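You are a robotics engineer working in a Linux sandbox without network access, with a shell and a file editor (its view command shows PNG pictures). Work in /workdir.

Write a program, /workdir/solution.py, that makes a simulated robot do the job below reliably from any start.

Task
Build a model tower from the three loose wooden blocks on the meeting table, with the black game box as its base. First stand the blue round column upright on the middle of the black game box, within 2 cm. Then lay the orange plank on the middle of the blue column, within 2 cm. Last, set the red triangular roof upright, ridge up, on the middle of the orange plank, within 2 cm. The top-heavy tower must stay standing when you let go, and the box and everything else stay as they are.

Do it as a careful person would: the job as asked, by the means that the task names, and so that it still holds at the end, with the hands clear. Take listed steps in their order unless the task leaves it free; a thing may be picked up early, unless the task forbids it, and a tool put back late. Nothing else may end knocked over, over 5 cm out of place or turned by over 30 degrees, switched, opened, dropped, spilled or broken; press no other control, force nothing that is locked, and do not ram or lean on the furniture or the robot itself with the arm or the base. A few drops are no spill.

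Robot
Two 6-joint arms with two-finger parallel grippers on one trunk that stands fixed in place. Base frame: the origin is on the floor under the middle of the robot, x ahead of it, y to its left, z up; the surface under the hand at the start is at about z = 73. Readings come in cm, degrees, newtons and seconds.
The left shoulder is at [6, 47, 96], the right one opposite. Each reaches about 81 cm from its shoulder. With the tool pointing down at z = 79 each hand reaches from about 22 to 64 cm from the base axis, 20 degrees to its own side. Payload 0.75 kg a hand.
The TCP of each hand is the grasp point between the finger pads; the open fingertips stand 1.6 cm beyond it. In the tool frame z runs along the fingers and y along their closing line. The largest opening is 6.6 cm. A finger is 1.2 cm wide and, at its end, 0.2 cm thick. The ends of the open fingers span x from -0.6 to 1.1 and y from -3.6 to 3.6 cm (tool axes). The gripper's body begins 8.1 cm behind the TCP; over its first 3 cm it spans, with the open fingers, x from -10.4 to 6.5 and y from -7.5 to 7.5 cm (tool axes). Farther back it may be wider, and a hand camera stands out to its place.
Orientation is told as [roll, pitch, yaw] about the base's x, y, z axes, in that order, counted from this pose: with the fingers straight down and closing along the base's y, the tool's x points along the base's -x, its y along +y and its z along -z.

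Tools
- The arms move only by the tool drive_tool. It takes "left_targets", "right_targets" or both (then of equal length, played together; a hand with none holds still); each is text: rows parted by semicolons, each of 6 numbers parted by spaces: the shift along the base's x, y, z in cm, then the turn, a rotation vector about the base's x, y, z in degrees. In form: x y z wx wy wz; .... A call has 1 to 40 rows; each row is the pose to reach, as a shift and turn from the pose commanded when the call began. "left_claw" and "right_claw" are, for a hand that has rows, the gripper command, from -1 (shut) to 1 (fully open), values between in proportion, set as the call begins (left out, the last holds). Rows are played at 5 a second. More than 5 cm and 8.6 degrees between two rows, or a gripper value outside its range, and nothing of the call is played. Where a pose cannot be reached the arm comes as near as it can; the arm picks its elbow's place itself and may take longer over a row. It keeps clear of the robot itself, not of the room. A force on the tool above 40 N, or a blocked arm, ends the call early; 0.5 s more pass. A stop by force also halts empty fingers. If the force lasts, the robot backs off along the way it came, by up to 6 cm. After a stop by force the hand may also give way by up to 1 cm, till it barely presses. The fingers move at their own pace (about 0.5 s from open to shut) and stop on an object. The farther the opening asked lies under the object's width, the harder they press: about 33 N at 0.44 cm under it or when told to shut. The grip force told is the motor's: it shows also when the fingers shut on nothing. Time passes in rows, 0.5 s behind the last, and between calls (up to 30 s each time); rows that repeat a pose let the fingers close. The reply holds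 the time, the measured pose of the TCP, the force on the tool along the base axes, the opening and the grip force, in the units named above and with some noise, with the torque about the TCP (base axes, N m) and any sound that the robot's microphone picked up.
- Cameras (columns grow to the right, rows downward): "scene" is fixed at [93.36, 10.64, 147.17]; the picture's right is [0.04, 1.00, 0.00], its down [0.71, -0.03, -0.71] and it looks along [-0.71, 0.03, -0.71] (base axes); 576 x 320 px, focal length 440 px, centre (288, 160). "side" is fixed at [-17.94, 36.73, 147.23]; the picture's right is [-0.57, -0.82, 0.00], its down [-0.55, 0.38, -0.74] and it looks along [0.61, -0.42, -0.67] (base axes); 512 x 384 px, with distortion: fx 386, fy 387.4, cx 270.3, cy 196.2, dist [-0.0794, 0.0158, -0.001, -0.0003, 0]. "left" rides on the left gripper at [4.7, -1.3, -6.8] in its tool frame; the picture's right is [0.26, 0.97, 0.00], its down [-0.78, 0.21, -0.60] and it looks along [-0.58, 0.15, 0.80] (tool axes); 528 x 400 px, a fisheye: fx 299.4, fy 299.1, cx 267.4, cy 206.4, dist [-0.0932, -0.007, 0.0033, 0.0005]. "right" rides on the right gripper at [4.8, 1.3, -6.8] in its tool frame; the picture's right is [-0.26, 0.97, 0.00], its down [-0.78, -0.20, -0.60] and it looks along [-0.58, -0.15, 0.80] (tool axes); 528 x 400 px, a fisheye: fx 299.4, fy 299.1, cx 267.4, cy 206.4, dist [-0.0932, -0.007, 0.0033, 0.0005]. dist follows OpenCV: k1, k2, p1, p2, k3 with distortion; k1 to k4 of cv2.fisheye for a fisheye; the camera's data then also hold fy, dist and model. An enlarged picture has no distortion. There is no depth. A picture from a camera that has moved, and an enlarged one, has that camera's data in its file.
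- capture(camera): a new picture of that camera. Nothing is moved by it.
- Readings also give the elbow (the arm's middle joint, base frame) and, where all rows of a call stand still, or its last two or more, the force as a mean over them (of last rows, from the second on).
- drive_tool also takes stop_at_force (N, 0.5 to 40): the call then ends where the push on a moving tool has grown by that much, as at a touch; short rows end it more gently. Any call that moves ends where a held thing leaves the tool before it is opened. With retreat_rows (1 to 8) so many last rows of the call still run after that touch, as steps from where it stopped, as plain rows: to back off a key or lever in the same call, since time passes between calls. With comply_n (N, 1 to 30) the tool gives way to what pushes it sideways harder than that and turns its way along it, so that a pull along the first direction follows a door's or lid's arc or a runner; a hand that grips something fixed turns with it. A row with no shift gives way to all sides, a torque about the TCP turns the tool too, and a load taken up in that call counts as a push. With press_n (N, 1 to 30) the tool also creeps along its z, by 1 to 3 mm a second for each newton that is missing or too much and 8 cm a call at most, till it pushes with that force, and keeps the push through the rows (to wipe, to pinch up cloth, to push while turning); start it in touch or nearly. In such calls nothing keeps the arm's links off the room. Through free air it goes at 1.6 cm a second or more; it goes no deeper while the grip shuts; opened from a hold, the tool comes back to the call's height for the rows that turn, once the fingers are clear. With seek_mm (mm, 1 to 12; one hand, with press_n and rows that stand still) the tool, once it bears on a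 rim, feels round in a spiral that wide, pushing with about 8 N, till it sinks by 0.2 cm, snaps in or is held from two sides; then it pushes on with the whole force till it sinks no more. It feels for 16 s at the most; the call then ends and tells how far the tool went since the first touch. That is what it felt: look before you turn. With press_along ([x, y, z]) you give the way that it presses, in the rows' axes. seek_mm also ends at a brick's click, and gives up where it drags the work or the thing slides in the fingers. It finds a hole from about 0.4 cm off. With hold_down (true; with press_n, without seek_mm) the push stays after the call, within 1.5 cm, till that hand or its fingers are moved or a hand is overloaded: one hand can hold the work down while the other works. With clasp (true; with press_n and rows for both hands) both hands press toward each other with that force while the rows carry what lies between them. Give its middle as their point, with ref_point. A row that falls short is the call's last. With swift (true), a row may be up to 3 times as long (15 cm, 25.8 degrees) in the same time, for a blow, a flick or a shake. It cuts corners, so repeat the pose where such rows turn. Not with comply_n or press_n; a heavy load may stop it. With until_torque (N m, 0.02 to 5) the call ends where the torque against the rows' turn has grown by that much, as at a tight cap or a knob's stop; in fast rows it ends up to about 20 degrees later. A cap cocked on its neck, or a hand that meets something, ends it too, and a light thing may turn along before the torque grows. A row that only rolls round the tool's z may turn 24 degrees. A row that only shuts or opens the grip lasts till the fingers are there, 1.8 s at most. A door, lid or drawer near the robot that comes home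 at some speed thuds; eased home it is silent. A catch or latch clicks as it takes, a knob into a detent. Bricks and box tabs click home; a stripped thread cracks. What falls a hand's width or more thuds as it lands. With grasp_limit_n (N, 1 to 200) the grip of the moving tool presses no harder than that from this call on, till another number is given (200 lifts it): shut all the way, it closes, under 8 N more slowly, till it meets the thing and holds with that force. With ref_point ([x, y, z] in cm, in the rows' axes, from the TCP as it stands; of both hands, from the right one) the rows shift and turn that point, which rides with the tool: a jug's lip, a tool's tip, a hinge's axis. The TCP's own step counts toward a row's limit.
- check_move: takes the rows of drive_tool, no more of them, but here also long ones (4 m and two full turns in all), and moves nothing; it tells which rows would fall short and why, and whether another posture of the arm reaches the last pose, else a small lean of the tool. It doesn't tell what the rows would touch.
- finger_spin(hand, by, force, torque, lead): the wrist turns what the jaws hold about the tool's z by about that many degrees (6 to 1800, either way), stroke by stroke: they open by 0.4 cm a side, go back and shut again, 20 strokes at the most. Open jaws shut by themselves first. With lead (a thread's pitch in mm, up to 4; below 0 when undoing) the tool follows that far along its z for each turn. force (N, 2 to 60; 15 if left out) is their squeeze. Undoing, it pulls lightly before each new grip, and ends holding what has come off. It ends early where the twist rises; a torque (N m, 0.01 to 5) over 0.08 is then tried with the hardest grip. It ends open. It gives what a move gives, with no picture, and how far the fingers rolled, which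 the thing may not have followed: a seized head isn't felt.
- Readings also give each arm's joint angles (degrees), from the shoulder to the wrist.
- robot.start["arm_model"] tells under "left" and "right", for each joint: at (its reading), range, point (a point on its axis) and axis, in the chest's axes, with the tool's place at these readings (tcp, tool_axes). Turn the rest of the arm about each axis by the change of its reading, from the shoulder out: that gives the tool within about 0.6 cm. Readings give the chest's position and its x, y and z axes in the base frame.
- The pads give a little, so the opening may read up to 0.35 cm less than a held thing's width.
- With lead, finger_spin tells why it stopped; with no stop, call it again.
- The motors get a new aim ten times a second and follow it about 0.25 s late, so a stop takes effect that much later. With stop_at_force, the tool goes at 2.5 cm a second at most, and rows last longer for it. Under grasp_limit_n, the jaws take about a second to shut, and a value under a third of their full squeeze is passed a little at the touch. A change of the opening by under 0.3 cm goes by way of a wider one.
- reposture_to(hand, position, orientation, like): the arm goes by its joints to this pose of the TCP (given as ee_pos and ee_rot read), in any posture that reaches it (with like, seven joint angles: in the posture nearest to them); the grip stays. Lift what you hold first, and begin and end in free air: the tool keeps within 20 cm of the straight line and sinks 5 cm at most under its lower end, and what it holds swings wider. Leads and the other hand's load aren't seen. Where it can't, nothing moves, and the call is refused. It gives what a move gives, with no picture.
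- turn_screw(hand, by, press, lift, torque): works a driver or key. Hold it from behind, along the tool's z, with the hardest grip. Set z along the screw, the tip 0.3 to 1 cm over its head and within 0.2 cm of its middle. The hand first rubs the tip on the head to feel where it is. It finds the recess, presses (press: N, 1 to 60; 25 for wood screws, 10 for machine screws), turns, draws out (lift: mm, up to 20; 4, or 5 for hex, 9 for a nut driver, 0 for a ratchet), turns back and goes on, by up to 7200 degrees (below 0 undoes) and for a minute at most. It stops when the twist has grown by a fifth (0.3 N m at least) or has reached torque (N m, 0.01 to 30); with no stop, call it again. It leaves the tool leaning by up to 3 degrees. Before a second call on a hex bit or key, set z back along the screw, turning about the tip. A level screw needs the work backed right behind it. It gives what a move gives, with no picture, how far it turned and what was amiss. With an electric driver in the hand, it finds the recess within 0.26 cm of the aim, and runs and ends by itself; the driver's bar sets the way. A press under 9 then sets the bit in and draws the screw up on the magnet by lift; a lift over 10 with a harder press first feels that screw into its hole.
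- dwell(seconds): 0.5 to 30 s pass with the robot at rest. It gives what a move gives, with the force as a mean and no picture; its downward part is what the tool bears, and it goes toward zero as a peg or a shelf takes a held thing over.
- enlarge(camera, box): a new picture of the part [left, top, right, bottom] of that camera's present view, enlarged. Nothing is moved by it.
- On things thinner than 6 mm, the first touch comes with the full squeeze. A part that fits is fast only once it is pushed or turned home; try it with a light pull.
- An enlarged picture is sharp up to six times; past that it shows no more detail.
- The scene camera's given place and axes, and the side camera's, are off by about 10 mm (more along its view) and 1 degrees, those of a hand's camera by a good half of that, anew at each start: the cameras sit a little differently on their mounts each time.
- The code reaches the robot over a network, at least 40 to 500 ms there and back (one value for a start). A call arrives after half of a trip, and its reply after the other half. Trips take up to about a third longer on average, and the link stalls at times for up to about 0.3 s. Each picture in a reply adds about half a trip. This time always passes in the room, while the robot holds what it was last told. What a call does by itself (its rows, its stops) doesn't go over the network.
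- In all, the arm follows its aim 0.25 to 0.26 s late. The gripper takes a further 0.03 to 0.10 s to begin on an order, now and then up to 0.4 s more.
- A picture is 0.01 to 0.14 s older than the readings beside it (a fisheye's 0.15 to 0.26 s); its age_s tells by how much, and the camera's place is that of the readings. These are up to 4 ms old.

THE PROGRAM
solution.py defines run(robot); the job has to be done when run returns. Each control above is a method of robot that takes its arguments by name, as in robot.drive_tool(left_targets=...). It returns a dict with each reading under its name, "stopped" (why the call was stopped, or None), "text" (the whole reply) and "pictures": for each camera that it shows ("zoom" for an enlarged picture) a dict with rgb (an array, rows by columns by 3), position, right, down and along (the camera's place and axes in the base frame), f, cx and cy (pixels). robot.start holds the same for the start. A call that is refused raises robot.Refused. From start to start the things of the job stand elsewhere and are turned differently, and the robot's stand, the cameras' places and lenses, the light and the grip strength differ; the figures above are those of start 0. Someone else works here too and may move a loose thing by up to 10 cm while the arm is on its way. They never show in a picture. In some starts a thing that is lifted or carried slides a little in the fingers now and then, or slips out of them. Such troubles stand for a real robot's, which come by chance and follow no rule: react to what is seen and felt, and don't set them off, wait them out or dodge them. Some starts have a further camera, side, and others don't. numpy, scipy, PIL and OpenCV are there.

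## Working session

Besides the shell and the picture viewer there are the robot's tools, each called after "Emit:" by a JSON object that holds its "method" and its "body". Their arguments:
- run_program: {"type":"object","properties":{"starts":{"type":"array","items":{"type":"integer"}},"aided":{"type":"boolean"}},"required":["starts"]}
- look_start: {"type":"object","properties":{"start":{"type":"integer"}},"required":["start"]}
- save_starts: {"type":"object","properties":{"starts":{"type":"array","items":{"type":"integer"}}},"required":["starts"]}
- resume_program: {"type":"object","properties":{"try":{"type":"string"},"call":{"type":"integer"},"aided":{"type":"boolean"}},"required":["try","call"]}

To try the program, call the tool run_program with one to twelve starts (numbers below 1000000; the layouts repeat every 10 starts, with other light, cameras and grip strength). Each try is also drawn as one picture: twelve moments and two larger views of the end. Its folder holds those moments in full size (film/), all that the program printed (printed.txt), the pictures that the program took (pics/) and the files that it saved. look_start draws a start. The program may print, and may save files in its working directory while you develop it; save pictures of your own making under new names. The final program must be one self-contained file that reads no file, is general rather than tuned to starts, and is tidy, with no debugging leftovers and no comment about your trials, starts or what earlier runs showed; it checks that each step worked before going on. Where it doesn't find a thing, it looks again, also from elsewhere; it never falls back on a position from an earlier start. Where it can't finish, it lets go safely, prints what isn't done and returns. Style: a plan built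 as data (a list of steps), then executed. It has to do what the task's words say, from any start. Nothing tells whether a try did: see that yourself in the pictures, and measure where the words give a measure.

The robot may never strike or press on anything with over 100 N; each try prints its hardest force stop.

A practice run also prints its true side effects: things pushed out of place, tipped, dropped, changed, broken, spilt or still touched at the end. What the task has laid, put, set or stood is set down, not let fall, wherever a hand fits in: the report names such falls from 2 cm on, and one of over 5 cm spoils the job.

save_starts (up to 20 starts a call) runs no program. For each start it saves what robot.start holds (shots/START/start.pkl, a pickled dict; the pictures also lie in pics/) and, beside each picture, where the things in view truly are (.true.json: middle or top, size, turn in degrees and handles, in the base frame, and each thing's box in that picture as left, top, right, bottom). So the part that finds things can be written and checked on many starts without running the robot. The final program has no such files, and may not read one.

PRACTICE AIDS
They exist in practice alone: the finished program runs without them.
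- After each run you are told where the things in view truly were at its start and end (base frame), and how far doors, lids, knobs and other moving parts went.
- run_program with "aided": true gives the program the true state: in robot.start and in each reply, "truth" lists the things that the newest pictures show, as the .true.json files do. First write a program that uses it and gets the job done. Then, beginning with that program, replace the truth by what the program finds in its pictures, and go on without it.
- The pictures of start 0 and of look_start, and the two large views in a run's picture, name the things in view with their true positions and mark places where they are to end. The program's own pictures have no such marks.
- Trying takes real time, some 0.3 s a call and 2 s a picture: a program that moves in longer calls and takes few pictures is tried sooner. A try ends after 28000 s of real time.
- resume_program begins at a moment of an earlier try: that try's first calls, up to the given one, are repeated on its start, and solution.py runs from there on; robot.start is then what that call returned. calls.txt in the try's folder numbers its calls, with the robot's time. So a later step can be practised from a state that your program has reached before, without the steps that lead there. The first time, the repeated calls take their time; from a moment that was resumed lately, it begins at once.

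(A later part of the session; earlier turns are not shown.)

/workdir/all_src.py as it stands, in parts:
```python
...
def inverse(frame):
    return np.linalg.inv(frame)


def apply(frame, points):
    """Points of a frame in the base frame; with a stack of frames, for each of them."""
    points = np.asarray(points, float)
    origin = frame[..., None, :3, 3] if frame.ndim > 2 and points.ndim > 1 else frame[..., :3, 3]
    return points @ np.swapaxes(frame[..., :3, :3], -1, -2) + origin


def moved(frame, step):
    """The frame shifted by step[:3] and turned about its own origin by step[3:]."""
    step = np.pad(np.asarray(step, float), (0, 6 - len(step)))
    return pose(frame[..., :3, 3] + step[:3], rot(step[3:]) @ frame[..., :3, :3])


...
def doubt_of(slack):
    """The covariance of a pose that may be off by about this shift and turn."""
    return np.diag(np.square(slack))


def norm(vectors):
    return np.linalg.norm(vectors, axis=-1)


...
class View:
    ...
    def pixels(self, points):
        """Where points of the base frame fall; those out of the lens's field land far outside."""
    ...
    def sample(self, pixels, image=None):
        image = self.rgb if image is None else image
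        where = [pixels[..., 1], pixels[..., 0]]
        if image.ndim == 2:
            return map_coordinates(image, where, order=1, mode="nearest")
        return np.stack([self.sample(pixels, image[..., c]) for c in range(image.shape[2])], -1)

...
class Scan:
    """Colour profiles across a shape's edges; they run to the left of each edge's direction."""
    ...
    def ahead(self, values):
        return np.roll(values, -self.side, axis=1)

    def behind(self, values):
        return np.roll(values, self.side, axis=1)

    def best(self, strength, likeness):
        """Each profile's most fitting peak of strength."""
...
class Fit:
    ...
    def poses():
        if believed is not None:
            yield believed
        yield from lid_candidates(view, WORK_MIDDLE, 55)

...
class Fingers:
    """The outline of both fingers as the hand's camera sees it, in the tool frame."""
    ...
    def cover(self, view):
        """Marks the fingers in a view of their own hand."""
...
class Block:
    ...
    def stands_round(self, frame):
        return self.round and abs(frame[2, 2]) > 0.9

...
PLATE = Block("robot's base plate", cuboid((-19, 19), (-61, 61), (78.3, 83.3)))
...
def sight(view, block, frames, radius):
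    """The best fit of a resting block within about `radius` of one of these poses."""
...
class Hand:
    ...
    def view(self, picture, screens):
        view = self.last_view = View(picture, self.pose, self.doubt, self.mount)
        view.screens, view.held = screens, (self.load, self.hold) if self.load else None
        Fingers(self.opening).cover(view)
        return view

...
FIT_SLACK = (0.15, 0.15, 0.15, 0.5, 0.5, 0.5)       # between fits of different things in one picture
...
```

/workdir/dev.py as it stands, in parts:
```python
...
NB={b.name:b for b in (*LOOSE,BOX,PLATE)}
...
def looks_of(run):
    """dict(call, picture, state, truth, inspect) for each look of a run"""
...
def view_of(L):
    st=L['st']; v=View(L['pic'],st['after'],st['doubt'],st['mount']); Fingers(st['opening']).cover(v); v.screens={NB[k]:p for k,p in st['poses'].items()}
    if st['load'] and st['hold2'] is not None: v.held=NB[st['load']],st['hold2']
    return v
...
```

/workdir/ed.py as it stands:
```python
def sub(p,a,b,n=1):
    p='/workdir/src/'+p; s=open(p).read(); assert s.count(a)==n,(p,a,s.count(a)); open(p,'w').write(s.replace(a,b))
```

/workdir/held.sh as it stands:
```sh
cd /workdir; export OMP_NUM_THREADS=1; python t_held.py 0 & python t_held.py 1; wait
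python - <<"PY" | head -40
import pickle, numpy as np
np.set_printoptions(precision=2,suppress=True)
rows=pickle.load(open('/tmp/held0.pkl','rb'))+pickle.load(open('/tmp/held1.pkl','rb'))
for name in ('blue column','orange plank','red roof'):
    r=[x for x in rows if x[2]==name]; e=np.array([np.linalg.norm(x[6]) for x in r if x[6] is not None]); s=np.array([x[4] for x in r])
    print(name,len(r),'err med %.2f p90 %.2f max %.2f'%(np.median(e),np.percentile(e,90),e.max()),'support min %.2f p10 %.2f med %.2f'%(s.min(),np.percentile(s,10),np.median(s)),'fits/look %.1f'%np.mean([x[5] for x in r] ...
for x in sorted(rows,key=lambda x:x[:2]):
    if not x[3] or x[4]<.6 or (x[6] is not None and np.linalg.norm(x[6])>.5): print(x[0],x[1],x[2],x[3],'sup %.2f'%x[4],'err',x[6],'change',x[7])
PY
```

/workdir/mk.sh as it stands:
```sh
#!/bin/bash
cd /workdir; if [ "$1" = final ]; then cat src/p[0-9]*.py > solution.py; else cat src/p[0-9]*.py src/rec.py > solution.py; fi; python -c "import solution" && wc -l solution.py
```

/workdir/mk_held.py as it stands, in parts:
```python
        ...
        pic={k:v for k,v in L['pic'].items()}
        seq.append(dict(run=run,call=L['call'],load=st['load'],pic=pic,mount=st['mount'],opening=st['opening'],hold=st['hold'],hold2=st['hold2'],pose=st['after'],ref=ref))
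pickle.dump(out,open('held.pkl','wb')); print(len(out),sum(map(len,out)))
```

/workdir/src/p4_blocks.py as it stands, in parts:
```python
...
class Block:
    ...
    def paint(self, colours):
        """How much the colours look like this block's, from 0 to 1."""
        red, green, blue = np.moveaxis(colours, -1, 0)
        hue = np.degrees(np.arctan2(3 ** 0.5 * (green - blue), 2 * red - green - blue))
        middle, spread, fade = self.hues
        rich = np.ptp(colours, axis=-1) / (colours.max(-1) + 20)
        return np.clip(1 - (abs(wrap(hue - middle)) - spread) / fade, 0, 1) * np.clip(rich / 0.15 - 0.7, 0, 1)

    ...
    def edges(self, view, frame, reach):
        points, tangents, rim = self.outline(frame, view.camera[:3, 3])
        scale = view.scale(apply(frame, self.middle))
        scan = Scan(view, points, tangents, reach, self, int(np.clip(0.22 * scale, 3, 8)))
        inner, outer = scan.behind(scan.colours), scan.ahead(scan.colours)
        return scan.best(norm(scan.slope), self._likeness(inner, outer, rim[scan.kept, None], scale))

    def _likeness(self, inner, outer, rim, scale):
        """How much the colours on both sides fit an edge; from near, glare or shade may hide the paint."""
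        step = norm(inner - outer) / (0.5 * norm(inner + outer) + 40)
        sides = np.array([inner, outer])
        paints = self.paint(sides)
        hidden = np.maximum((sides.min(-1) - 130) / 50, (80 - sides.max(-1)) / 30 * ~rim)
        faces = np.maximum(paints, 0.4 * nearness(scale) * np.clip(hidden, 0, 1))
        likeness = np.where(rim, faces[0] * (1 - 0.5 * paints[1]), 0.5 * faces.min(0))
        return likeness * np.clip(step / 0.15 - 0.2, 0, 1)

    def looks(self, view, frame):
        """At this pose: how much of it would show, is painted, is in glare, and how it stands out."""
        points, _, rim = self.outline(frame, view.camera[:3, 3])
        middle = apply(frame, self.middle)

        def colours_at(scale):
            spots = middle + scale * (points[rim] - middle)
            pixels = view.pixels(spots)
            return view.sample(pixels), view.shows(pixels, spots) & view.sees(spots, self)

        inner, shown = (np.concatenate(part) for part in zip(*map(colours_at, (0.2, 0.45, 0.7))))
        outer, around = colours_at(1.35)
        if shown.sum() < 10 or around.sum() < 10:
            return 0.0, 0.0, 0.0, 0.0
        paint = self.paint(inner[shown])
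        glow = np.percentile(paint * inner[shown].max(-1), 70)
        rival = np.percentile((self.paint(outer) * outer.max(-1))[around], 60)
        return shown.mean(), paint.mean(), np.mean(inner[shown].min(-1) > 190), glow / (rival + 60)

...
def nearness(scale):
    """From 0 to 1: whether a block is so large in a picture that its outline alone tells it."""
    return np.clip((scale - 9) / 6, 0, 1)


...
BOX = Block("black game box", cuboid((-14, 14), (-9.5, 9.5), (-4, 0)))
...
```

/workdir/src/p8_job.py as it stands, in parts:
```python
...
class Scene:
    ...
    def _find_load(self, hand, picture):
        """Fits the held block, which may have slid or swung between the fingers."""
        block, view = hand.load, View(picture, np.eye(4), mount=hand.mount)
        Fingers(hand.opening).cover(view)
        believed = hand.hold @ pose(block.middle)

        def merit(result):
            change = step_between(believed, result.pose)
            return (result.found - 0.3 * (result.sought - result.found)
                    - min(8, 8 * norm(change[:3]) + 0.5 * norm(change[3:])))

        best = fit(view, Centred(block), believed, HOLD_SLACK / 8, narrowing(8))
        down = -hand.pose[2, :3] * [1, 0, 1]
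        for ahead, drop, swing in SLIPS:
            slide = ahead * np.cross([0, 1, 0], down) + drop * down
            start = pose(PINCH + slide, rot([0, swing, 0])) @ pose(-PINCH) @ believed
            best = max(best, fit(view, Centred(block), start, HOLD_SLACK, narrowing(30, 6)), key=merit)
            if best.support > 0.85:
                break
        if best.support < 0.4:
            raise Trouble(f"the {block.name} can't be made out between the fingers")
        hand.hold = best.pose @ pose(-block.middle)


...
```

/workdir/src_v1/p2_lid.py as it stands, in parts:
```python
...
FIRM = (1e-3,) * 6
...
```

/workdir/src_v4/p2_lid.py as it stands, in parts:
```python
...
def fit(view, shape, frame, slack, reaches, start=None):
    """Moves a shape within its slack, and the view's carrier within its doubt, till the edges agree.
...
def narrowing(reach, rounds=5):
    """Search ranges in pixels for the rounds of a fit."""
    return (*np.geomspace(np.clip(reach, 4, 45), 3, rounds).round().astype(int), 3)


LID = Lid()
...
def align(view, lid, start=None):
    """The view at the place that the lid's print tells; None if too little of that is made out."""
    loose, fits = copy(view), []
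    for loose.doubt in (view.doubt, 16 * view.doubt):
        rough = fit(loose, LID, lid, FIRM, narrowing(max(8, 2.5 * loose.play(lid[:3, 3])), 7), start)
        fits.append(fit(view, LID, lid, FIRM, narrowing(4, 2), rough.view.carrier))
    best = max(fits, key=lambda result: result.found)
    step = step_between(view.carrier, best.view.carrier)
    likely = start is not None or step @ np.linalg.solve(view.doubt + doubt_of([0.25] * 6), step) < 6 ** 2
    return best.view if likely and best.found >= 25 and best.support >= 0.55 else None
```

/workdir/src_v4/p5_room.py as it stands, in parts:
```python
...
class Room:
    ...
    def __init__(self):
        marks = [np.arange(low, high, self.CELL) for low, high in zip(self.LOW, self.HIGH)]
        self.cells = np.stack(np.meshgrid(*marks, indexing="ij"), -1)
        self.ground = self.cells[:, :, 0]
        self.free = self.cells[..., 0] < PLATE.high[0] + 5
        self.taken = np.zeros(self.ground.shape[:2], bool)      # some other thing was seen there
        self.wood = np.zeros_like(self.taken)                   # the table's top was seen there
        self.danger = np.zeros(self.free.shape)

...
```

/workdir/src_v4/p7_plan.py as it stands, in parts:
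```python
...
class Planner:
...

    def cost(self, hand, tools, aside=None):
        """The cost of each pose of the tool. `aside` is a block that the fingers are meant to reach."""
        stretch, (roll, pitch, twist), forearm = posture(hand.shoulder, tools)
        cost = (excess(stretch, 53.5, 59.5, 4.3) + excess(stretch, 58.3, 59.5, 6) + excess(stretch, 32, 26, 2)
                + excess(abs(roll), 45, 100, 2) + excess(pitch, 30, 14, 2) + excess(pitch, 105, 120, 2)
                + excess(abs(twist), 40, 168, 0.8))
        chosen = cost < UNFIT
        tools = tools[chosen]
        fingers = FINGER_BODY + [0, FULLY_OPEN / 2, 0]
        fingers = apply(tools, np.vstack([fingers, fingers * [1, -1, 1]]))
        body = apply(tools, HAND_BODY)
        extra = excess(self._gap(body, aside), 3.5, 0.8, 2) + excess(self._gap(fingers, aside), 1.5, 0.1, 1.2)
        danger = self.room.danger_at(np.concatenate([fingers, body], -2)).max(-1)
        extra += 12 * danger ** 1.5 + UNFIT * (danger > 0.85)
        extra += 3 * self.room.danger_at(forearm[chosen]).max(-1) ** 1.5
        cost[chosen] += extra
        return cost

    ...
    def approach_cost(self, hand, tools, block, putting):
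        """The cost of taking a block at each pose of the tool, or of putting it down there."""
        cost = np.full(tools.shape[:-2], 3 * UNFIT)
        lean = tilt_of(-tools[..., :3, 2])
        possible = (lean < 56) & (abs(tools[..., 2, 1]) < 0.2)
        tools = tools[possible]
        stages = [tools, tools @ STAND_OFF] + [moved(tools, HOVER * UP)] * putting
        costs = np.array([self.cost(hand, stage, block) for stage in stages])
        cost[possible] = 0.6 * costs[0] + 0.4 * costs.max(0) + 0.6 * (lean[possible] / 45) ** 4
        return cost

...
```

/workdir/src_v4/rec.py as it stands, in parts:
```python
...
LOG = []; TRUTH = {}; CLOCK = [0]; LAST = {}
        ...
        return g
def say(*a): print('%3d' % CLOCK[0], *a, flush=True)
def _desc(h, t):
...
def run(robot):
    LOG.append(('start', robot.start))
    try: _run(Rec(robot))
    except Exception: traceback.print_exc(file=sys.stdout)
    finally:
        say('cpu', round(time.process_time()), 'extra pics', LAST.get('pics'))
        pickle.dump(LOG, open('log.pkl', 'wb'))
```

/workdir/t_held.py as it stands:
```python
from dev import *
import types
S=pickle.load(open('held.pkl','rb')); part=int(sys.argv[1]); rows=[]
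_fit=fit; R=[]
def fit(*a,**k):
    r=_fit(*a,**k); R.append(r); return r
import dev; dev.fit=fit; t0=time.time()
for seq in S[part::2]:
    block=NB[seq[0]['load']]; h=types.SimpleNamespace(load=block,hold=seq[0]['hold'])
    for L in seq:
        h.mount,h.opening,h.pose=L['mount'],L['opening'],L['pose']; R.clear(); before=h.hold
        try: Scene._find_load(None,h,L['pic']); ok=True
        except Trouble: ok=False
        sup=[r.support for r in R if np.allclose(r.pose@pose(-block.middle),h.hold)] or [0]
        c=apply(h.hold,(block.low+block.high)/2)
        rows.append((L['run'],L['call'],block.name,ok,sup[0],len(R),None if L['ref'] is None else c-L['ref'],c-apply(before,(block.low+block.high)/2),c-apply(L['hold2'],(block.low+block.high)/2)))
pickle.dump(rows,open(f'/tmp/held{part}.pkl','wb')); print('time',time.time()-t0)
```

View /workdir/view/a.png

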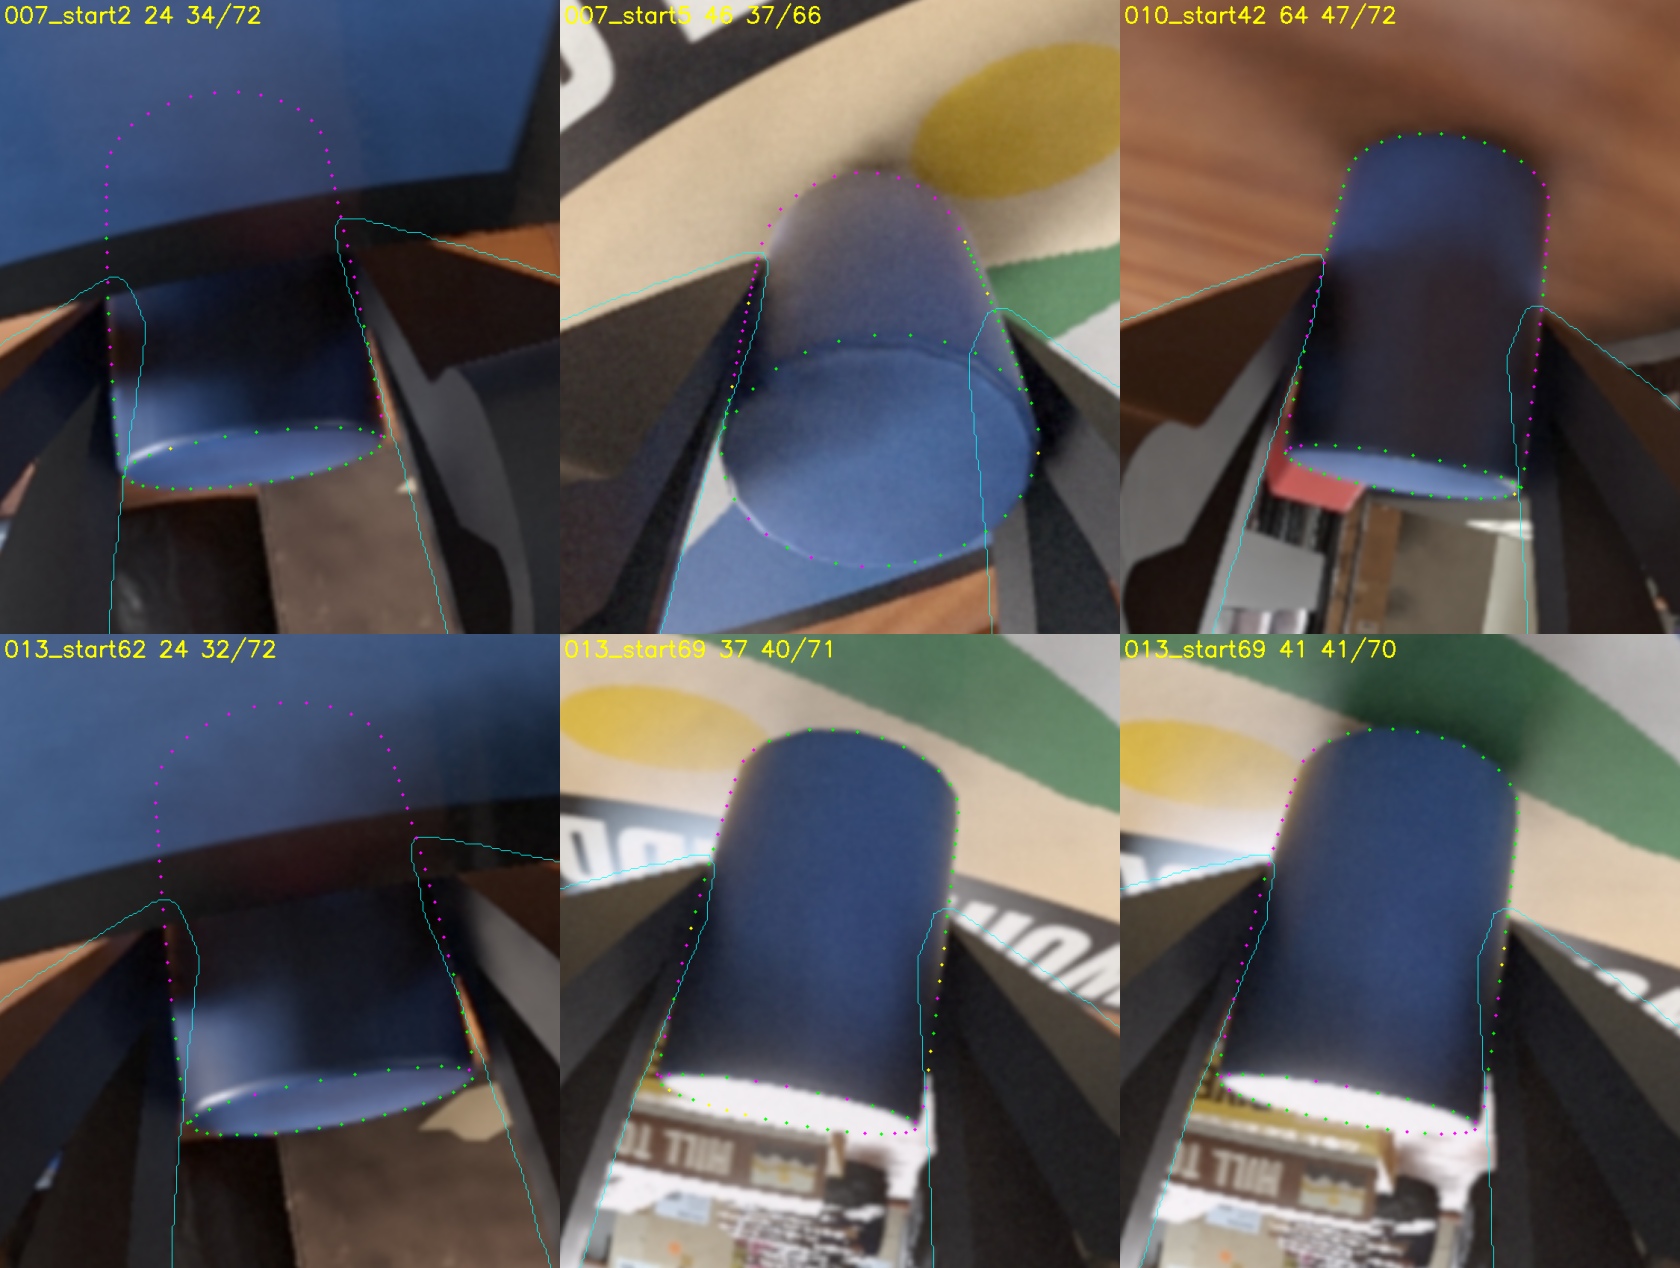

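```bash
cd /workdir; cp src_v4/p4_blocks.py src/p4_blocks.py
sed -i "s/pose=st\['after'\],ref=ref/pose=st['after'],ref=ref,poses=st['poses']/" mk_held.py; OMP_NUM_THREADS=1 python mk_held.py
sed -i "s/try: Scene._find_load(None,h/try: Scene._find_load(types.SimpleNamespace(poses={NB[k]:p for k,p in L['poses'].items()}),h/" t_held.py
cat > /tmp/e2.py <<'EOF'
from ed import sub
sub('p4_blocks.py', '''        inner, outer = scan.behind(scan.colours), scan.ahead(scan.colours)
        return scan.best(norm(scan.slope), self._likeness(inner, outer, rim[scan.kept, None], scale))

    def _likeness(self, inner, outer, rim, scale):
        """How much the colours on both sides fit an edge; from near, glare may hide the paint."""
        step = norm(inner - outer) / (0.5 * norm(inner + outer) + 40)
        paints = self.paint(np.array([inner, outer]))
        glares = 0.4 * nearness(scale) * np.clip((np.min([inner, outer], -1) - 130) / 50, 0, 1)
        within, beyond = np.maximum(paints, glares)
        return within * np.where(rim, 1 - 0.5 * paints[1], 0.5 * beyond) * np.clip(step / 0.15 - 0.2, 0, 1)
''', '''        inner, outer = scan.behind(scan.colours), scan.ahead(scan.colours)
        core = self.paint(view.sample(view.pixels(0.6 * scan.points + 0.4 * middle)))[:, None]
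        return scan.best(norm(scan.slope), self._likeness(inner, outer, rim[scan.kept, None], scale, core))

    def _likeness(self, inner, outer, rim, scale, core=0.0):
        """How much the colours on both sides fit an edge.

        From near, glare may hide the paint; so may shade or mirroring, where it shows farther in (`core`).
        """
        step = norm(inner - outer) / (0.5 * norm(inner + outer) + 40)
        paints = self.paint(np.array([inner, outer]))
        hidden = np.clip((np.min([inner, outer], -1) - 130) / 50, core, 1)
        faces = np.maximum(paints, 0.4 * nearness(scale) * hidden)
        likeness = np.where(rim, faces[0] * (1 - 0.5 * paints[1]), 0.5 * faces.min(0))
        return likeness * np.clip(step / 0.15 - 0.2, 0, 1)
''')
sub('p4_blocks.py', '''        scale = view.scale(apply(frame, self.middle))
        scan = Scan(''', '''        middle = apply(frame, self.middle)
        scale = view.scale(middle)
        scan = Scan(''')
sub('p8_job.py', '''        Fingers(hand.opening).cover(view)
        believed = hand.hold''', '''        Fingers(hand.opening).cover(view)
        view.screens = {BOX: inverse(hand.pose) @ self.poses[BOX]}
        believed = hand.hold''')
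EOF
PYTHONPATH=. python /tmp/e2.py; echo V2; bash held.sh
```

```text
114 500
V2
time 43.213202238082886
time 66.32577776908875
blue column 161 err med 0.15 p90 0.23 max 0.38 support min 0.65 p10 0.77 med 0.94 fits/look 16.9
orange plank 189 err med 0.22 p90 0.35 max 0.59 support min 0.75 p10 0.87 med 0.95 fits/look 6.5
red roof 150 err med 0.17 p90 0.31 max 0.39 support min 0.82 p10 0.91 med 0.98 fits/look 3.1
006_start1 128 orange plank True sup 0.94 err [ 0.37  0.07 -0.45] change [ 0.05 -0.   -0.03]
008_start6 78 orange plank True sup 0.75 err [-0.14  0.21  0.44] change [ 0.02 -0.   -0.02]
```

```bash
cd /workdir; cat > /tmp/e3.py <<'EOF'
from ed import sub
sub('p2_lid.py', '''        fits.append(fit(view, LID, lid, FIRM, narrowing(4, 2), rough.view.carrier))
    best = max(fits, key=lambda result: result.found)
''', '''        fine = fit(view, LID, lid, FIRM, narrowing(4, 2), rough.view.carrier)
        fits.append(fine if fine.found > 0.75 * rough.found else rough)
    best = max(fits, key=lambda result: result.found)
''')
sub('p5_room.py', '''        self.free = self.cells[..., 0] < PLATE.high[0] + 5
''', '''        rise = np.maximum(0, self.cells[..., 2] - PLATE.high[2])
        self.free = self.cells[..., 0] < PLATE.high[0] + 5 + 0.7 * rise     # the arms' own room
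''')
sub('p7_plan.py', '''    def cost(self, hand, tools, aside=None):''', '''    def cost(self, hand, tools, aside=None, most_danger=np.inf):''')
sub('p7_plan.py', '''UNFIT * (danger > 0.85)''', '''UNFIT * (danger > most_danger)''')
sub('p7_plan.py', '''self.cost(hand, stage, block) for stage''', '''self.cost(hand, stage, block, 0.85) for stage''')
EOF
PYTHONPATH=. python /tmp/e3.py
cat > t_insp.py <<'EOF'
from dev import *
part=int(sys.argv[1]); runs=[d.split('/')[-2] for d in sorted(glob.glob('/workdir/runs/01[03]*/log.pkl'))][part::2]
NAMES={'blue column':'toy column','orange plank':'toy plank','red roof':'toy roof'}
cr=[]; al=[]
for run in runs:
    for L in looks_of(run):
        st=L['st']; v=view_of(L)
        if L['inspect']:
            name,p,car,old=L['inspect']; b=NB[name]; v.doubt=v.doubt+doubt_of(FIT_SLACK); bel=st['poses'][name]
            s=sight(v,b,[bel],.7)
            if s.credit<.7: s=max(s,sight(v,b,[moved(bel,[0,0,0,0,0,t]) for t in ([0] if b.stands_round(bel) else [0,-12,12,-24,24])],2.8),key=lambda e:e.credit)
            d=norm((inverse(s.view.carrier)@s.pose-inverse(car)@p)[:3,3]); cr.append((old,s.credit))
            if s.credit<.6 or old<.6 or d>.3: print(run,L['call'],name,'old %.2f new %.2f shift %.2f'%(old,s.credit,d))
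print('mean',np.mean(cr,0),len(cr))
EOF
export OMP_NUM_THREADS=1; python t_insp.py 0 > /tmp/i0 & python t_insp.py 1 > /tmp/i1; wait; cat /tmp/i0 /tmp/i1; python t_park.py 013_start60; python t_park.py 013_start47
```

```text
010_start42 14 blue column old 0.10 new 0.12 shift 0.04
010_start42 25 blue column old 0.50 new 0.62 shift 0.07
010_start42 91 blue column old 0.59 new 0.87 shift 0.03
010_start42 94 blue column old 0.55 new 0.88 shift 0.02
010_start44 14 blue column old 0.11 new 0.11 shift 0.00
010_start46 59 orange plank old 0.17 new 0.17 shift 0.00
010_start48 4 blue column old 0.54 new 0.81 shift 0.02
010_start48 16 blue column old 0.48 new 0.81 shift 0.01
013_start45 127 orange plank old 0.57 new 0.57 shift 0.00
013_start47 72 blue column old 0.36 new 0.55 shift 0.00
013_start61 56 orange plank old 0.19 new 0.19 shift 0.00
013_start68 4 blue column old 0.52 new 0.84 shift 0.09
013_start68 16 blue column old 0.16 new 0.14 shift 0.01
013_start68 43 blue column old 0.53 new 0.75 shift 0.00
013_start68 138 blue column old 0.53 new 0.68 shift 0.05
mean [0.82 0.88] 176
010_start41 4 blue column old 0.00 new 0.00 shift 0.00
010_start47 95 blue column old 0.27 new 0.40 shift 0.01
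013_start46 4 blue column old 0.08 new 0.08 shift 0.14
013_start60 73 blue column old 0.58 new 0.72 shift 0.01
013_start62 58 orange plank old 0.27 new 0.27 shift 0.00
013_start62 130 blue column old 0.37 new 0.61 shift 1.33
013_start62 212 blue column old 0.52 new 0.55 shift 0.04
013_start69 130 orange plank old 0.18 new 0.18 shift 0.00
013_start69 194 orange plank old 0.30 new 0.27 shift 0.77
mean [0.85 0.88] 157
start pinch [42.7   6.08 89.7 ] [0.]
   0 [ 25.  38. 101.] c 0.0 st 33.7 [ 0. 85. 29.] dang 0.00 0.00 0.00 [ 21.06  30.54 114.1 ]
   1 [ 25.  34. 101.] c 0.0 st 35.0 [ 0. 83. 20.] dang 0.00 0.00 0.00 [ 21.06  26.54 114.1 ]
   2 [ 25.  30. 101.] c 0.0 st 36.7 [ 0. 83. 13.] dang 0.00 0.00 0.00 [ 21.06  22.54 114.1 ]
start pinch [45.68  6.1  91.03] [0.03]
   0 [ 25.  38. 101.] c 0.0 st 33.7 [ 0. 85. 29.] dang 0.00 0.00 0.00 [ 21.06  30.54 114.1 ]
   1 [ 25.  34. 101.] c 0.0 st 35.0 [ 0. 83. 20.] dang 0.00 0.00 0.00 [ 21.06  26.54 114.1 ]
   2 [ 25.  30. 101.] c 0.0 st 36.7 [ 0. 83. 13.] dang 0.00 0.00 0.00 [ 21.06  22.54 114.1 ]
```

```bash
cd /workdir; cat t_start.py; export OMP_NUM_THREADS=1; python t_start.py $(seq 0 19) > a.txt 2>&1 & python t_start.py $(seq 20 39) > b.txt 2>&1; wait; cat a.txt b.txt | cut -c1-200
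```

```text
from dev import *
out={}
for n in map(int,sys.argv[1:]):
    s,T=load(n); t=time.time(); b=Builder(FakeRobot(s),PLAN); P=b.poses; R=b.scene.room
    msg=f'{n} lid {step_between(true_lid(T),P[BOX])[[0,1,5]]}' if 'game box' in T else ''
    for k,bl in BL.items():
        f=P.get(bl); msg+=f' | {k[4:]} '+('NONE' if f is None else '?' if k not in T else f'{step_between(true_block(T[k]),f)[:2]} {tilt_of(f[:3,2]):.0f}')
    print(msg,'| cams',{k:round(float(np.trace(d[:3,:3])**.5),2) for k,(c,d) in b.scene.cameras.items()},'rolls',np.array([h.errors.values[5] for h in b.hands]),round(time.time()-t),flush=True)
    out[n]=(R.free,R.taken,R.wood,R.danger,{k.name:p for k,p in P.items()})
pickle.dump(out,open(f'rooms{sys.argv[1]}.pkl','wb'))
0 lid [-0.04 -0.42 -2.07] | column [ 0.58 -0.09] 0 | plank [ 0.38 -0.47] 0 | roof [-0.23 -0.05] 0 | cams {'scene': 0.86, 'side': 0.94} rolls [-0.27  0.06] 28
1 lid [0.42 0.34 0.09] | column [0.44 0.4 ] 0 | plank [0.12 0.11] 0 | roof [0.29 0.29] 0 | cams {'scene': 0.85, 'side': 0.78} rolls [ 0.2  -0.16] 27
2 lid [0.06 0.25 0.96] | column [-0.22  0.26] 0 | plank [-0.5   0.36] 0 | roof [0.19 0.02] 0 | cams {'scene': 0.86, 'side': 1.01} rolls [ 0.   -0.15] 24
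3 lid [-0.42  0.28  0.59] | column [-0.48  0.35] 0 | plank [-0.3   0.25] 0 | roof [-0.29  0.05] 0 | cams {'scene': 0.88, 'side': 0.86} rolls [-0.15 -0.03] 25
4 lid [-0.97 -0.95 -0.76] | column [-0.72 -0.92] 0 | plank [-0.96 -1.24] 0 | roof [-0.85 -0.86] 0 | cams {'scene': 0.88, 'side': 1.12} rolls [ 0.13 -0.05] 28
5 lid [-0.66 -0.55  0.69] | column [-0.75 -0.42] 0 | plank [-0.64 -0.75] 0 | roof [-0.62 -0.7 ] 0 | cams {'scene': 0.87, 'side': 0.91} rolls [ 0.16 -0.29] 29
6 lid [ 0.08 -0.12  0.31] | column [ 0.06 -0.05] 0 | plank [ 0.32 -0.14] 0 | roof [ 0.16 -0.64] 0 | cams {'scene': 1.04, 'side': 1.0} rolls [-0.14  0.03] 27
7 lid [-0.37  0.69  0.19] | column [-0.24  0.54] 0 | plank [-0.21  0.52] 0 | roof [-0.4   0.58] 0 | cams {'scene': 0.87, 'side': 0.91} rolls [-0.01 -0.03] 29
8 lid [-0.11 -0.38  0.33] | column [-0.06 -0.23] 0 | plank [-0.2  -0.36] 0 | roof [-0.19 -0.28] 0 | cams {'scene': 0.85, 'side': 0.79} rolls [-0.02  0.01] 29
9 lid [0.34 0.19 1.03] | column [0.25 0.28] 0 | plank [-0.16  0.02] 0 | roof [ 0.28 -0.04] 0 | cams {'scene': 0.89, 'side': 0.79} rolls [ 0.06 -0.27] 26
10 lid [ 0.04 -0.42 -0.63] | column [ 0.05 -0.16] 0 | plank [-0.31 -0.12] 0 | roof [ 0.03 -0.49] 0 | cams {'scene': 0.78, 'side': 0.92} rolls [-0.26  0.16] 26
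11 lid [-0.95  0.19 -0.  ] | column [-0.93  0.29] 0 | plank [-0.91  0.15] 0 | roof [-1.13  0.2 ] 0 | cams {'scene': 0.84, 'side': 0.89} rolls [ 0.12 -0.16] 24
12 lid [0.72 0.25 0.26] | column [0.72 0.27] 0 | plank [0.45 0.31] 0 | roof [1.01 0.39] 0 | cams {'scene': 0.88, 'side': 0.99} rolls [ 0.   -0.19] 24
13 lid [0.6  0.64 0.52] | column [0.34 0.27] 0 | plank [0.57 0.66] 0 | roof [0.8  0.42] 0 | cams {'scene': 0.93, 'side': 0.96} rolls [-0.13 -0.06] 24
14 lid [-0.02 -0.11 -0.09] | column [ 0.23 -0.05] 0 | plank [-0.04 -0.3 ] 0 | roof [-0.03  0.1 ] 0 | cams {'scene': 1.04, 'side': 0.83} rolls [0.1  0.03] 25
15 lid [0.18 0.26 1.22] | column [0.07 0.14] 0 | plank [-0.05  0.53] 0 | roof [0.16 0.17] 0 | cams {'scene': 0.9, 'side': 0.93} rolls [ 0.17 -0.25] 24
16 lid [ 0.22 -0.17  0.5 ] | column [ 0.1 -0.2] 0 | plank [ 0.08 -0.32] 0 | roof [ 0.28 -0.31] 0 | cams {'scene': 1.0, 'side': 0.85} rolls [-0.14  0.06] 23
17 lid [-1.23  0.37  0.12] | column [-1.17  0.04] 0 | plank [-1.35  0.77] 0 | roof [-1.24  0.29] 0 | cams {'scene': 0.88, 'side': 0.74} rolls [-0.1  -0.02] 25
18 lid [-0.48  0.02  0.42] | column [-0.45 -0.08] 0 | plank [-0.26 -0.04] 0 | roof [-0.26 -0.38] 0 | cams {'scene': 0.92, 'side': 0.79} rolls [0.   0.02] 23
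19 lid [0.25 0.35 0.98] | column [0.05 0.61] 0 | plank [0.15 0.48] 0 | roof [0.53 0.28] 0 | cams {'scene': 1.01, 'side': 0.86} rolls [ 0.03 -0.23] 21
20 lid [ 0.59  0.06 -1.32] | column [1.02 0.14] 0 | plank [0.67 0.01] 0 | roof [0.33 0.23] 0 | cams {'scene': 0.77, 'side': 0.93} rolls [-0.26  0.21] 26
21 lid [-1.19  1.34  0.34] | column [-1.09  1.7 ] 0 | plank [-1.41  1.36] 0 | roof [-1.82  0.85] 0 | cams {'scene': 0.85, 'side': 1.0} rolls [ 0.14 -0.11] 27
22 lid [-0.03  0.74  0.55] | column [-0.14  0.78] 0 | plank [-0.2  0.7] 0 | roof [0.01 0.84] 0 | cams {'scene': 0.84, 'side': 1.02} rolls [-0.12 -0.15] 26
23 lid [-0.78  0.08  0.3 ] | column [-0.92 -0.07] 0 | plank [-0.88 -0.05] 0 | roof [-0.63 -0.09] 0 | cams {'scene': 0.85, 'side': 0.95} rolls [-0.18 -0.02] 27
24 lid [-0.53 -0.43 -0.07] | column [-0.33 -0.28] 0 | plank [-0.31 -0.58] 0 | roof [-0.63 -0.23] 0 | cams {'scene': 0.92, 'side': 1.03} rolls [0.12 0.02] 27
25 lid [ 0.25 -0.54  0.71] | column [ 0.14 -0.54] 0 | plank [ 1.24 -1.77] 0 | roof [ 0.43 -0.72] 0 | cams {'scene': 0.85, 'side': 0.84} rolls [ 0.14 -0.26] 29
26 lid [ 0.42  0.19 -0.12] | column [0.67 0.42] 0 | plank [ 0.37 -0.04] 0 | roof [0.96 0.48] 0 | cams {'scene': 0.79, 'side': 0.92} rolls [-0.16  0.03] 30
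27 lid [ 0.22 -0.49 -0.23] | column [ 0.18 -0.46] 0 | plank [ 0.34 -0.54] 0 | roof [ 0.41 -0.48] 0 | cams {'scene': 0.89, 'side': 0.98} rolls [ 0.   -0.05] 29
28 lid [ 0.06 -0.22  0.48] | column [0.06 0.36] 0 | plank [ 0.07 -0.18] 0 | roof [0.14 0.06] 0 | cams {'scene': 0.94, 'side': 1.0} rolls [0.01 0.04] 29
29 lid [0.3  0.76 0.63] | column [0.04 0.77] 0 | plank [0.31 0.63] 0 | roof [0.2  0.74] 0 | cams {'scene': 0.94, 'side': 0.85} rolls [ 0.05 -0.27] 24
30 lid [-0.24 -0.21 -0.26] | column [-0.5  -0.32] 0 | plank [-0.5  -0.32] 0 | roof [-0.25 -0.18] 0 | cams {'scene': 0.79, 'side': 0.91} rolls [-0.26  0.22] 25
31 lid [-0.18  0.82 -0.32] | column [-0.19  0.84] 0 | plank [0.71 1.01] 0 | roof [-1.09  0.49] 0 | cams {'scene': 0.84, 'side': 0.83} rolls [ 0.13 -0.15] 23
32 lid [ 0.55 -0.3   0.67] | column [0.33 0.14] 0 | plank [0.17 0.2 ] 0 | roof [ 0.54 -0.54] 0 | cams {'scene': 0.83, 'side': 0.88} rolls [ 0.   -0.19] 24
33 lid [0.37 0.67 0.52] | column [-0.08  0.97] 0 | plank [0.16 0.88] 0 | roof [0.67 0.35] 0 | cams {'scene': 0.82, 'side': 0.85} rolls [-0.13 -0.07] 24
34 lid [-0.23 -0.22 -0.48] | column [-0.08 -0.28] 0 | plank [-0.06 -0.62] 0 | roof [ 0.32 -0.64] 0 | cams {'scene': 0.95, 'side': 1.12} rolls [ 0.13 -0.03] 25
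35 lid [-0.45  0.21  1.42] | column [-0.8   0.47] 0 | plank [-0.53  0.29] 0 | roof [-0.02  0.04] 0 | cams {'scene': 1.03, 'side': 1.05} rolls [ 0.19 -0.24] 24
36 lid [-0.08 -0.56  0.42] | column [-0.24 -0.6 ] 0 | plank [-0.03 -1.26] 0 | roof [ 0.31 -0.4 ] 0 | cams {'scene': 0.86, 'side': 0.99} rolls [-0.15  0.06] 24
37 lid [-0.13  0.18  0.17] | column [-0.21  0.52] 0 | plank [-0.3  0.4] 0 | roof [-0.16  0.03] 0 | cams {'scene': 0.85, 'side': 0.84} rolls [-0.01 -0.04] 25
38 lid [ 0.46  0.61 -0.1 ] | column [0.64 0.76] 0 | plank [0.9  0.49] 0 | roof [0.77 0.89] 0 | cams {'scene': 1.02, 'side': 1.01} rolls [0.04 0.05] 23
39 lid [-0.37 -0.28  1.83] | column [-1.75 -0.07] 0 | plank [-0.81 -0.17] 0 | roof [ 0.03 -0.74] 0 | cams {'scene': 0.79, 'side': 1.0} rolls [ 0.06 -0.17] 23
```

```bash
cd /workdir; sed "s/s,T=load(n); t=/s,T=load(n); s['pictures'].pop('side'); t=/; s/^pickle.dump.*//" t_start.py > t_start_noside.py; export OMP_NUM_THREADS=1; python t_start_noside.py $(seq 0 19) > a.txt 2>&1 & python t_start_noside.py $(seq 20 39) > b.txt 2>&1; wait; cat a.txt b.txt | cut -c1-125
```

```text
0 lid [-0.07 -0.26 -2.39] | column [ 0.68 -0.31] 0 | plank [ 0.4  -0.37] 0 | roof [-0.32  0.18] 0 | cams {'scene': 0.86} roll
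1 lid [ 0.07  0.37 -0.04] | column [-0.   0.2] 0 | plank [-0.05  0.54] 0 | roof [-0.06  0.37] 0 | cams {'scene': 0.85} rolls 
2 lid [-0.59  0.64  1.28] | column [1.4  2.34] 0 | plank [-1.28  0.84] 0 | roof [-0.52  0.35] 0 | cams {'scene': 0.86} rolls 
3 lid [-0.    0.52  0.62] | column [-0.37  0.39] 0 | plank [0.08 0.48] 0 | roof [-0.1  0.5] 0 | cams {'scene': 0.88} rolls [-
4 lid [-0.9  -0.74 -0.92] | column [-0.37 -0.88] 0 | plank [-0.83 -1.41] 0 | roof [-0.75 -0.62] 0 | cams {'scene': 0.88} roll
5 lid [-0.66 -0.06  1.27] | column [-0.74 -0.09] 0 | plank [-0.7  -0.06] 0 | roof [-0.8  -0.02] 0 | cams {'scene': 0.88} roll
6 lid [ 0.34 -0.1   0.37] | column [0.18 0.45] 0 | plank [0.27 0.48] 0 | roof [ 0.46 -0.61] 0 | cams {'scene': 1.03} rolls [-
7 lid [-1.05  0.93  0.62] | column [-1.53  1.08] 0 | plank [-0.72  0.67] 0 | roof [-0.98  0.5 ] 0 | cams {'scene': 0.86} roll
8 lid [-0.13 -0.68  0.4 ] | column [-0.05 -0.69] 0 | plank [ 0.14 -0.54] 0 | roof [ 0.01 -0.46] 0 | cams {'scene': 0.85} roll
9 lid [0.59 0.22 1.49] | column [-0.46 -0.35] 0 | plank [-0.1   0.08] 0 | roof [ 0.59 -0.06] 0 | cams {'scene': 0.9} rolls [ 
10 lid [ 0.26 -0.69 -0.61] | column [ 0.26 -0.47] 0 | plank [-0.61 -1.36] 0 | roof [ 0.26 -0.78] 0 | cams {'scene': 0.78} rol
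11 lid [-1.11  0.45 -0.03] | column [-1.06  0.63] 0 | plank [-1.17  0.32] 0 | roof [-1.3   0.48] 0 | cams {'scene': 0.84} rol
12 lid [0.91 0.72 0.52] | column [1.67 2.82] 0 | plank [0.64 1.09] 0 | roof [1.26 0.89] 0 | cams {'scene': 0.88} rolls [ 0.  
13 lid [0.55 0.93 0.67] | column [0.27 0.44] 0 | plank [0.5  0.95] 0 | roof [0.58 0.78] 0 | cams {'scene': 0.93} rolls [-0.13
14 lid [ 0.01 -0.26 -0.33] | column [ 0.2  -0.34] 0 | plank [-0.09 -0.49] 0 | roof [0.54 0.06] 0 | cams {'scene': 1.04} rolls
15 lid [0.76 1.04 1.98] | column [0.57 0.68] 0 | plank [0.75 1.14] 0 | roof [1.32 0.88] 0 | cams {'scene': 0.91} rolls [ 0.22
16 lid [ 1.13 -0.51  0.44] | column [ 1.04 -0.65] 0 | plank [ 0.95 -0.7 ] 0 | roof [ 1.29 -0.57] 0 | cams {'scene': 1.0} roll
17 lid [-1.37  0.8   0.4 ] | column [-1.38  0.29] 0 | plank [-1.61  1.21] 0 | roof [-1.36  0.5 ] 0 | cams {'scene': 0.88} rol
18 lid [-0.28  0.34  0.3 ] | column [-0.23  0.22] 0 | plank [-0.46  0.35] 0 | roof [0.04 0.03] 0 | cams {'scene': 0.92} rolls
19 lid [0.1  0.39 2.35] | column [-0.99  0.36] 0 | plank [-0.62  0.39] 0 | roof [ 1.01 -0.36] 0 | cams {'scene': 1.02} rolls 
20 lid [ 0.62  0.24 -1.43] | column [0.85 0.35] 0 | plank [0.75 0.15] 0 | roof [0.34 0.44] 0 | cams {'scene': 0.77} rolls [-0
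21 lid [-0.99  2.11  0.36] | column [-1.3   1.89] 0 | plank [-0.53  3.37] 0 | roof [-1.45  1.76] 0 | cams {'scene': 0.86} rol
22 lid [0.12 1.08 0.91] | column [-0.11  1.18] 0 | plank [0.05 0.54] 0 | roof [-0.08  1.02] 0 | cams {'scene': 0.85} rolls [-
23 lid [-0.87  0.46  0.53] | column [-0.77 -0.08] 0 | plank [-0.99  0.46] 0 | roof [-0.67  0.23] 0 | cams {'scene': 0.85} rol
24 lid [-0.65 -0.32 -0.15] | column [-0.41 -0.19] 0 | plank [-0.59 -0.25] 0 | roof [-0.69 -0.3 ] 0 | cams {'scene': 0.92} rol
25 lid [-0.13  0.09  0.85] | column [-0.27  0.18] 0 | plank NONE | roof [-0.03  0.17] 0 | cams {'scene': 0.85} rolls [ 0.15 -
26 lid [ 0.72 -0.42 -0.19] | column [ 1.   -0.29] 0 | plank [ 1.   -0.58] 0 | roof [ 0.71 -0.29] 0 | cams {'scene': 0.78} rol
27 lid [ 0.52 -0.65 -0.39] | column [ 0.8  -0.46] 0 | plank [ 0.66 -0.53] 0 | roof [ 0.17 -0.46] 0 | cams {'scene': 0.89} rol
28 lid [0.42 0.05 0.33] | column [0.44 0.54] 0 | plank [0.89 0.24] 0 | roof [-0.03  0.2 ] 0 | cams {'scene': 0.93} rolls [0.0
29 lid [0.51 1.06 1.2 ] | column [-0.43  0.72] 0 | plank [0.15 1.07] 0 | roof [0.52 0.97] 0 | cams {'scene': 0.94} rolls [ 0.
30 lid [-0.28 -0.02 -0.09] | column [-0.44  0.2 ] 0 | plank [-0.55  0.14] 0 | roof [-0.24 -0.04] 0 | cams {'scene': 0.78} rol
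31 lid [-0.5   0.47 -0.21] | column [-0.37  0.84] 0 | plank [0.33 0.28] 0 | roof [-1.39  0.15] 0 | cams {'scene': 0.84} rolls
32 lid [ 0.77 -0.16  1.1 ] | column [0.47 0.34] 0 | plank [ 0.15 -0.01] 0 | roof [ 0.83 -0.51] 0 | cams {'scene': 0.84} rolls
33 lid [0.51 0.66 1.03] | column [0.05 0.27] 0 | plank [0.18 0.96] 0 | roof [0.97 0.16] 0 | cams {'scene': 0.82} rolls [-0.11
34 lid [-0.35 -0.33 -0.68] | column [ 0.17 -0.22] 0 | plank [-0.23 -0.83] 0 | roof [-0.19 -0.46] 0 | cams {'scene': 0.96} rol
35 lid [-0.65  0.07  1.85] | column [-1.13  0.36] 0 | plank [-0.77  0.28] 0 | roof [-0.27  0.27] 0 | cams {'scene': 1.04} rol
36 lid [-0.53 -0.24  0.44] | column [-0.49 -0.7 ] 0 | plank [-0.46 -0.84] 0 | roof [-0.43 -0.47] 0 | cams {'scene': 0.85} rol
37 lid [-0.28  0.49  0.59] | column [-0.61  0.31] 0 | plank [-0.47  0.32] 0 | roof [-0.26  0.11] 0 | cams {'scene': 0.86} rol
38 lid [ 0.49  0.92 -0.55] | column [0.69 0.92] 0 | plank [0.95 0.67] 0 | roof [0.69 1.32] 0 | cams {'scene': 1.02} rolls [0.
39 lid [-0.02  0.03  2.24] | column [-1.61  0.28] 0 | plank [-1.   0.3] 0 | roof [ 0.91 -0.21] 0 | cams {'scene': 0.81} rolls
```

```bash
cd /workdir; python - <<'EOF'
s=open('src/rec.py').read()
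s=s.replace("def say(*a): print('%3d' % CLOCK[0], *a, flush=True)","""DBG = []
def say(*a): DBG.append(' '.join(map(str, ('%3d' % CLOCK[0], *a))))
_print = print
def print(*a, **k): say(*a); _print('%3d' % CLOCK[0], *a, **k)""")
s=s.replace("pickle.dump(LOG, open('log.pkl', 'wb'))","pickle.dump(LOG, open('log.pkl', 'wb')); open('dbg.txt', 'w').write('\\n'.join(DBG) + '\\n')")
open('src/rec.py','w').write(s)
open('src/noside.py','w').write('''
_run2 = run
def run(robot):
    robot.start['pictures'].pop('side', None)
    _run2(robot)
''')
EOF
./mk.sh; cat src/noside.py >> solution.py; df -h /workdir | tail -1
```

```text
1855 solution.py
/dev/vda        252G  3.7G   78G   5% /
```

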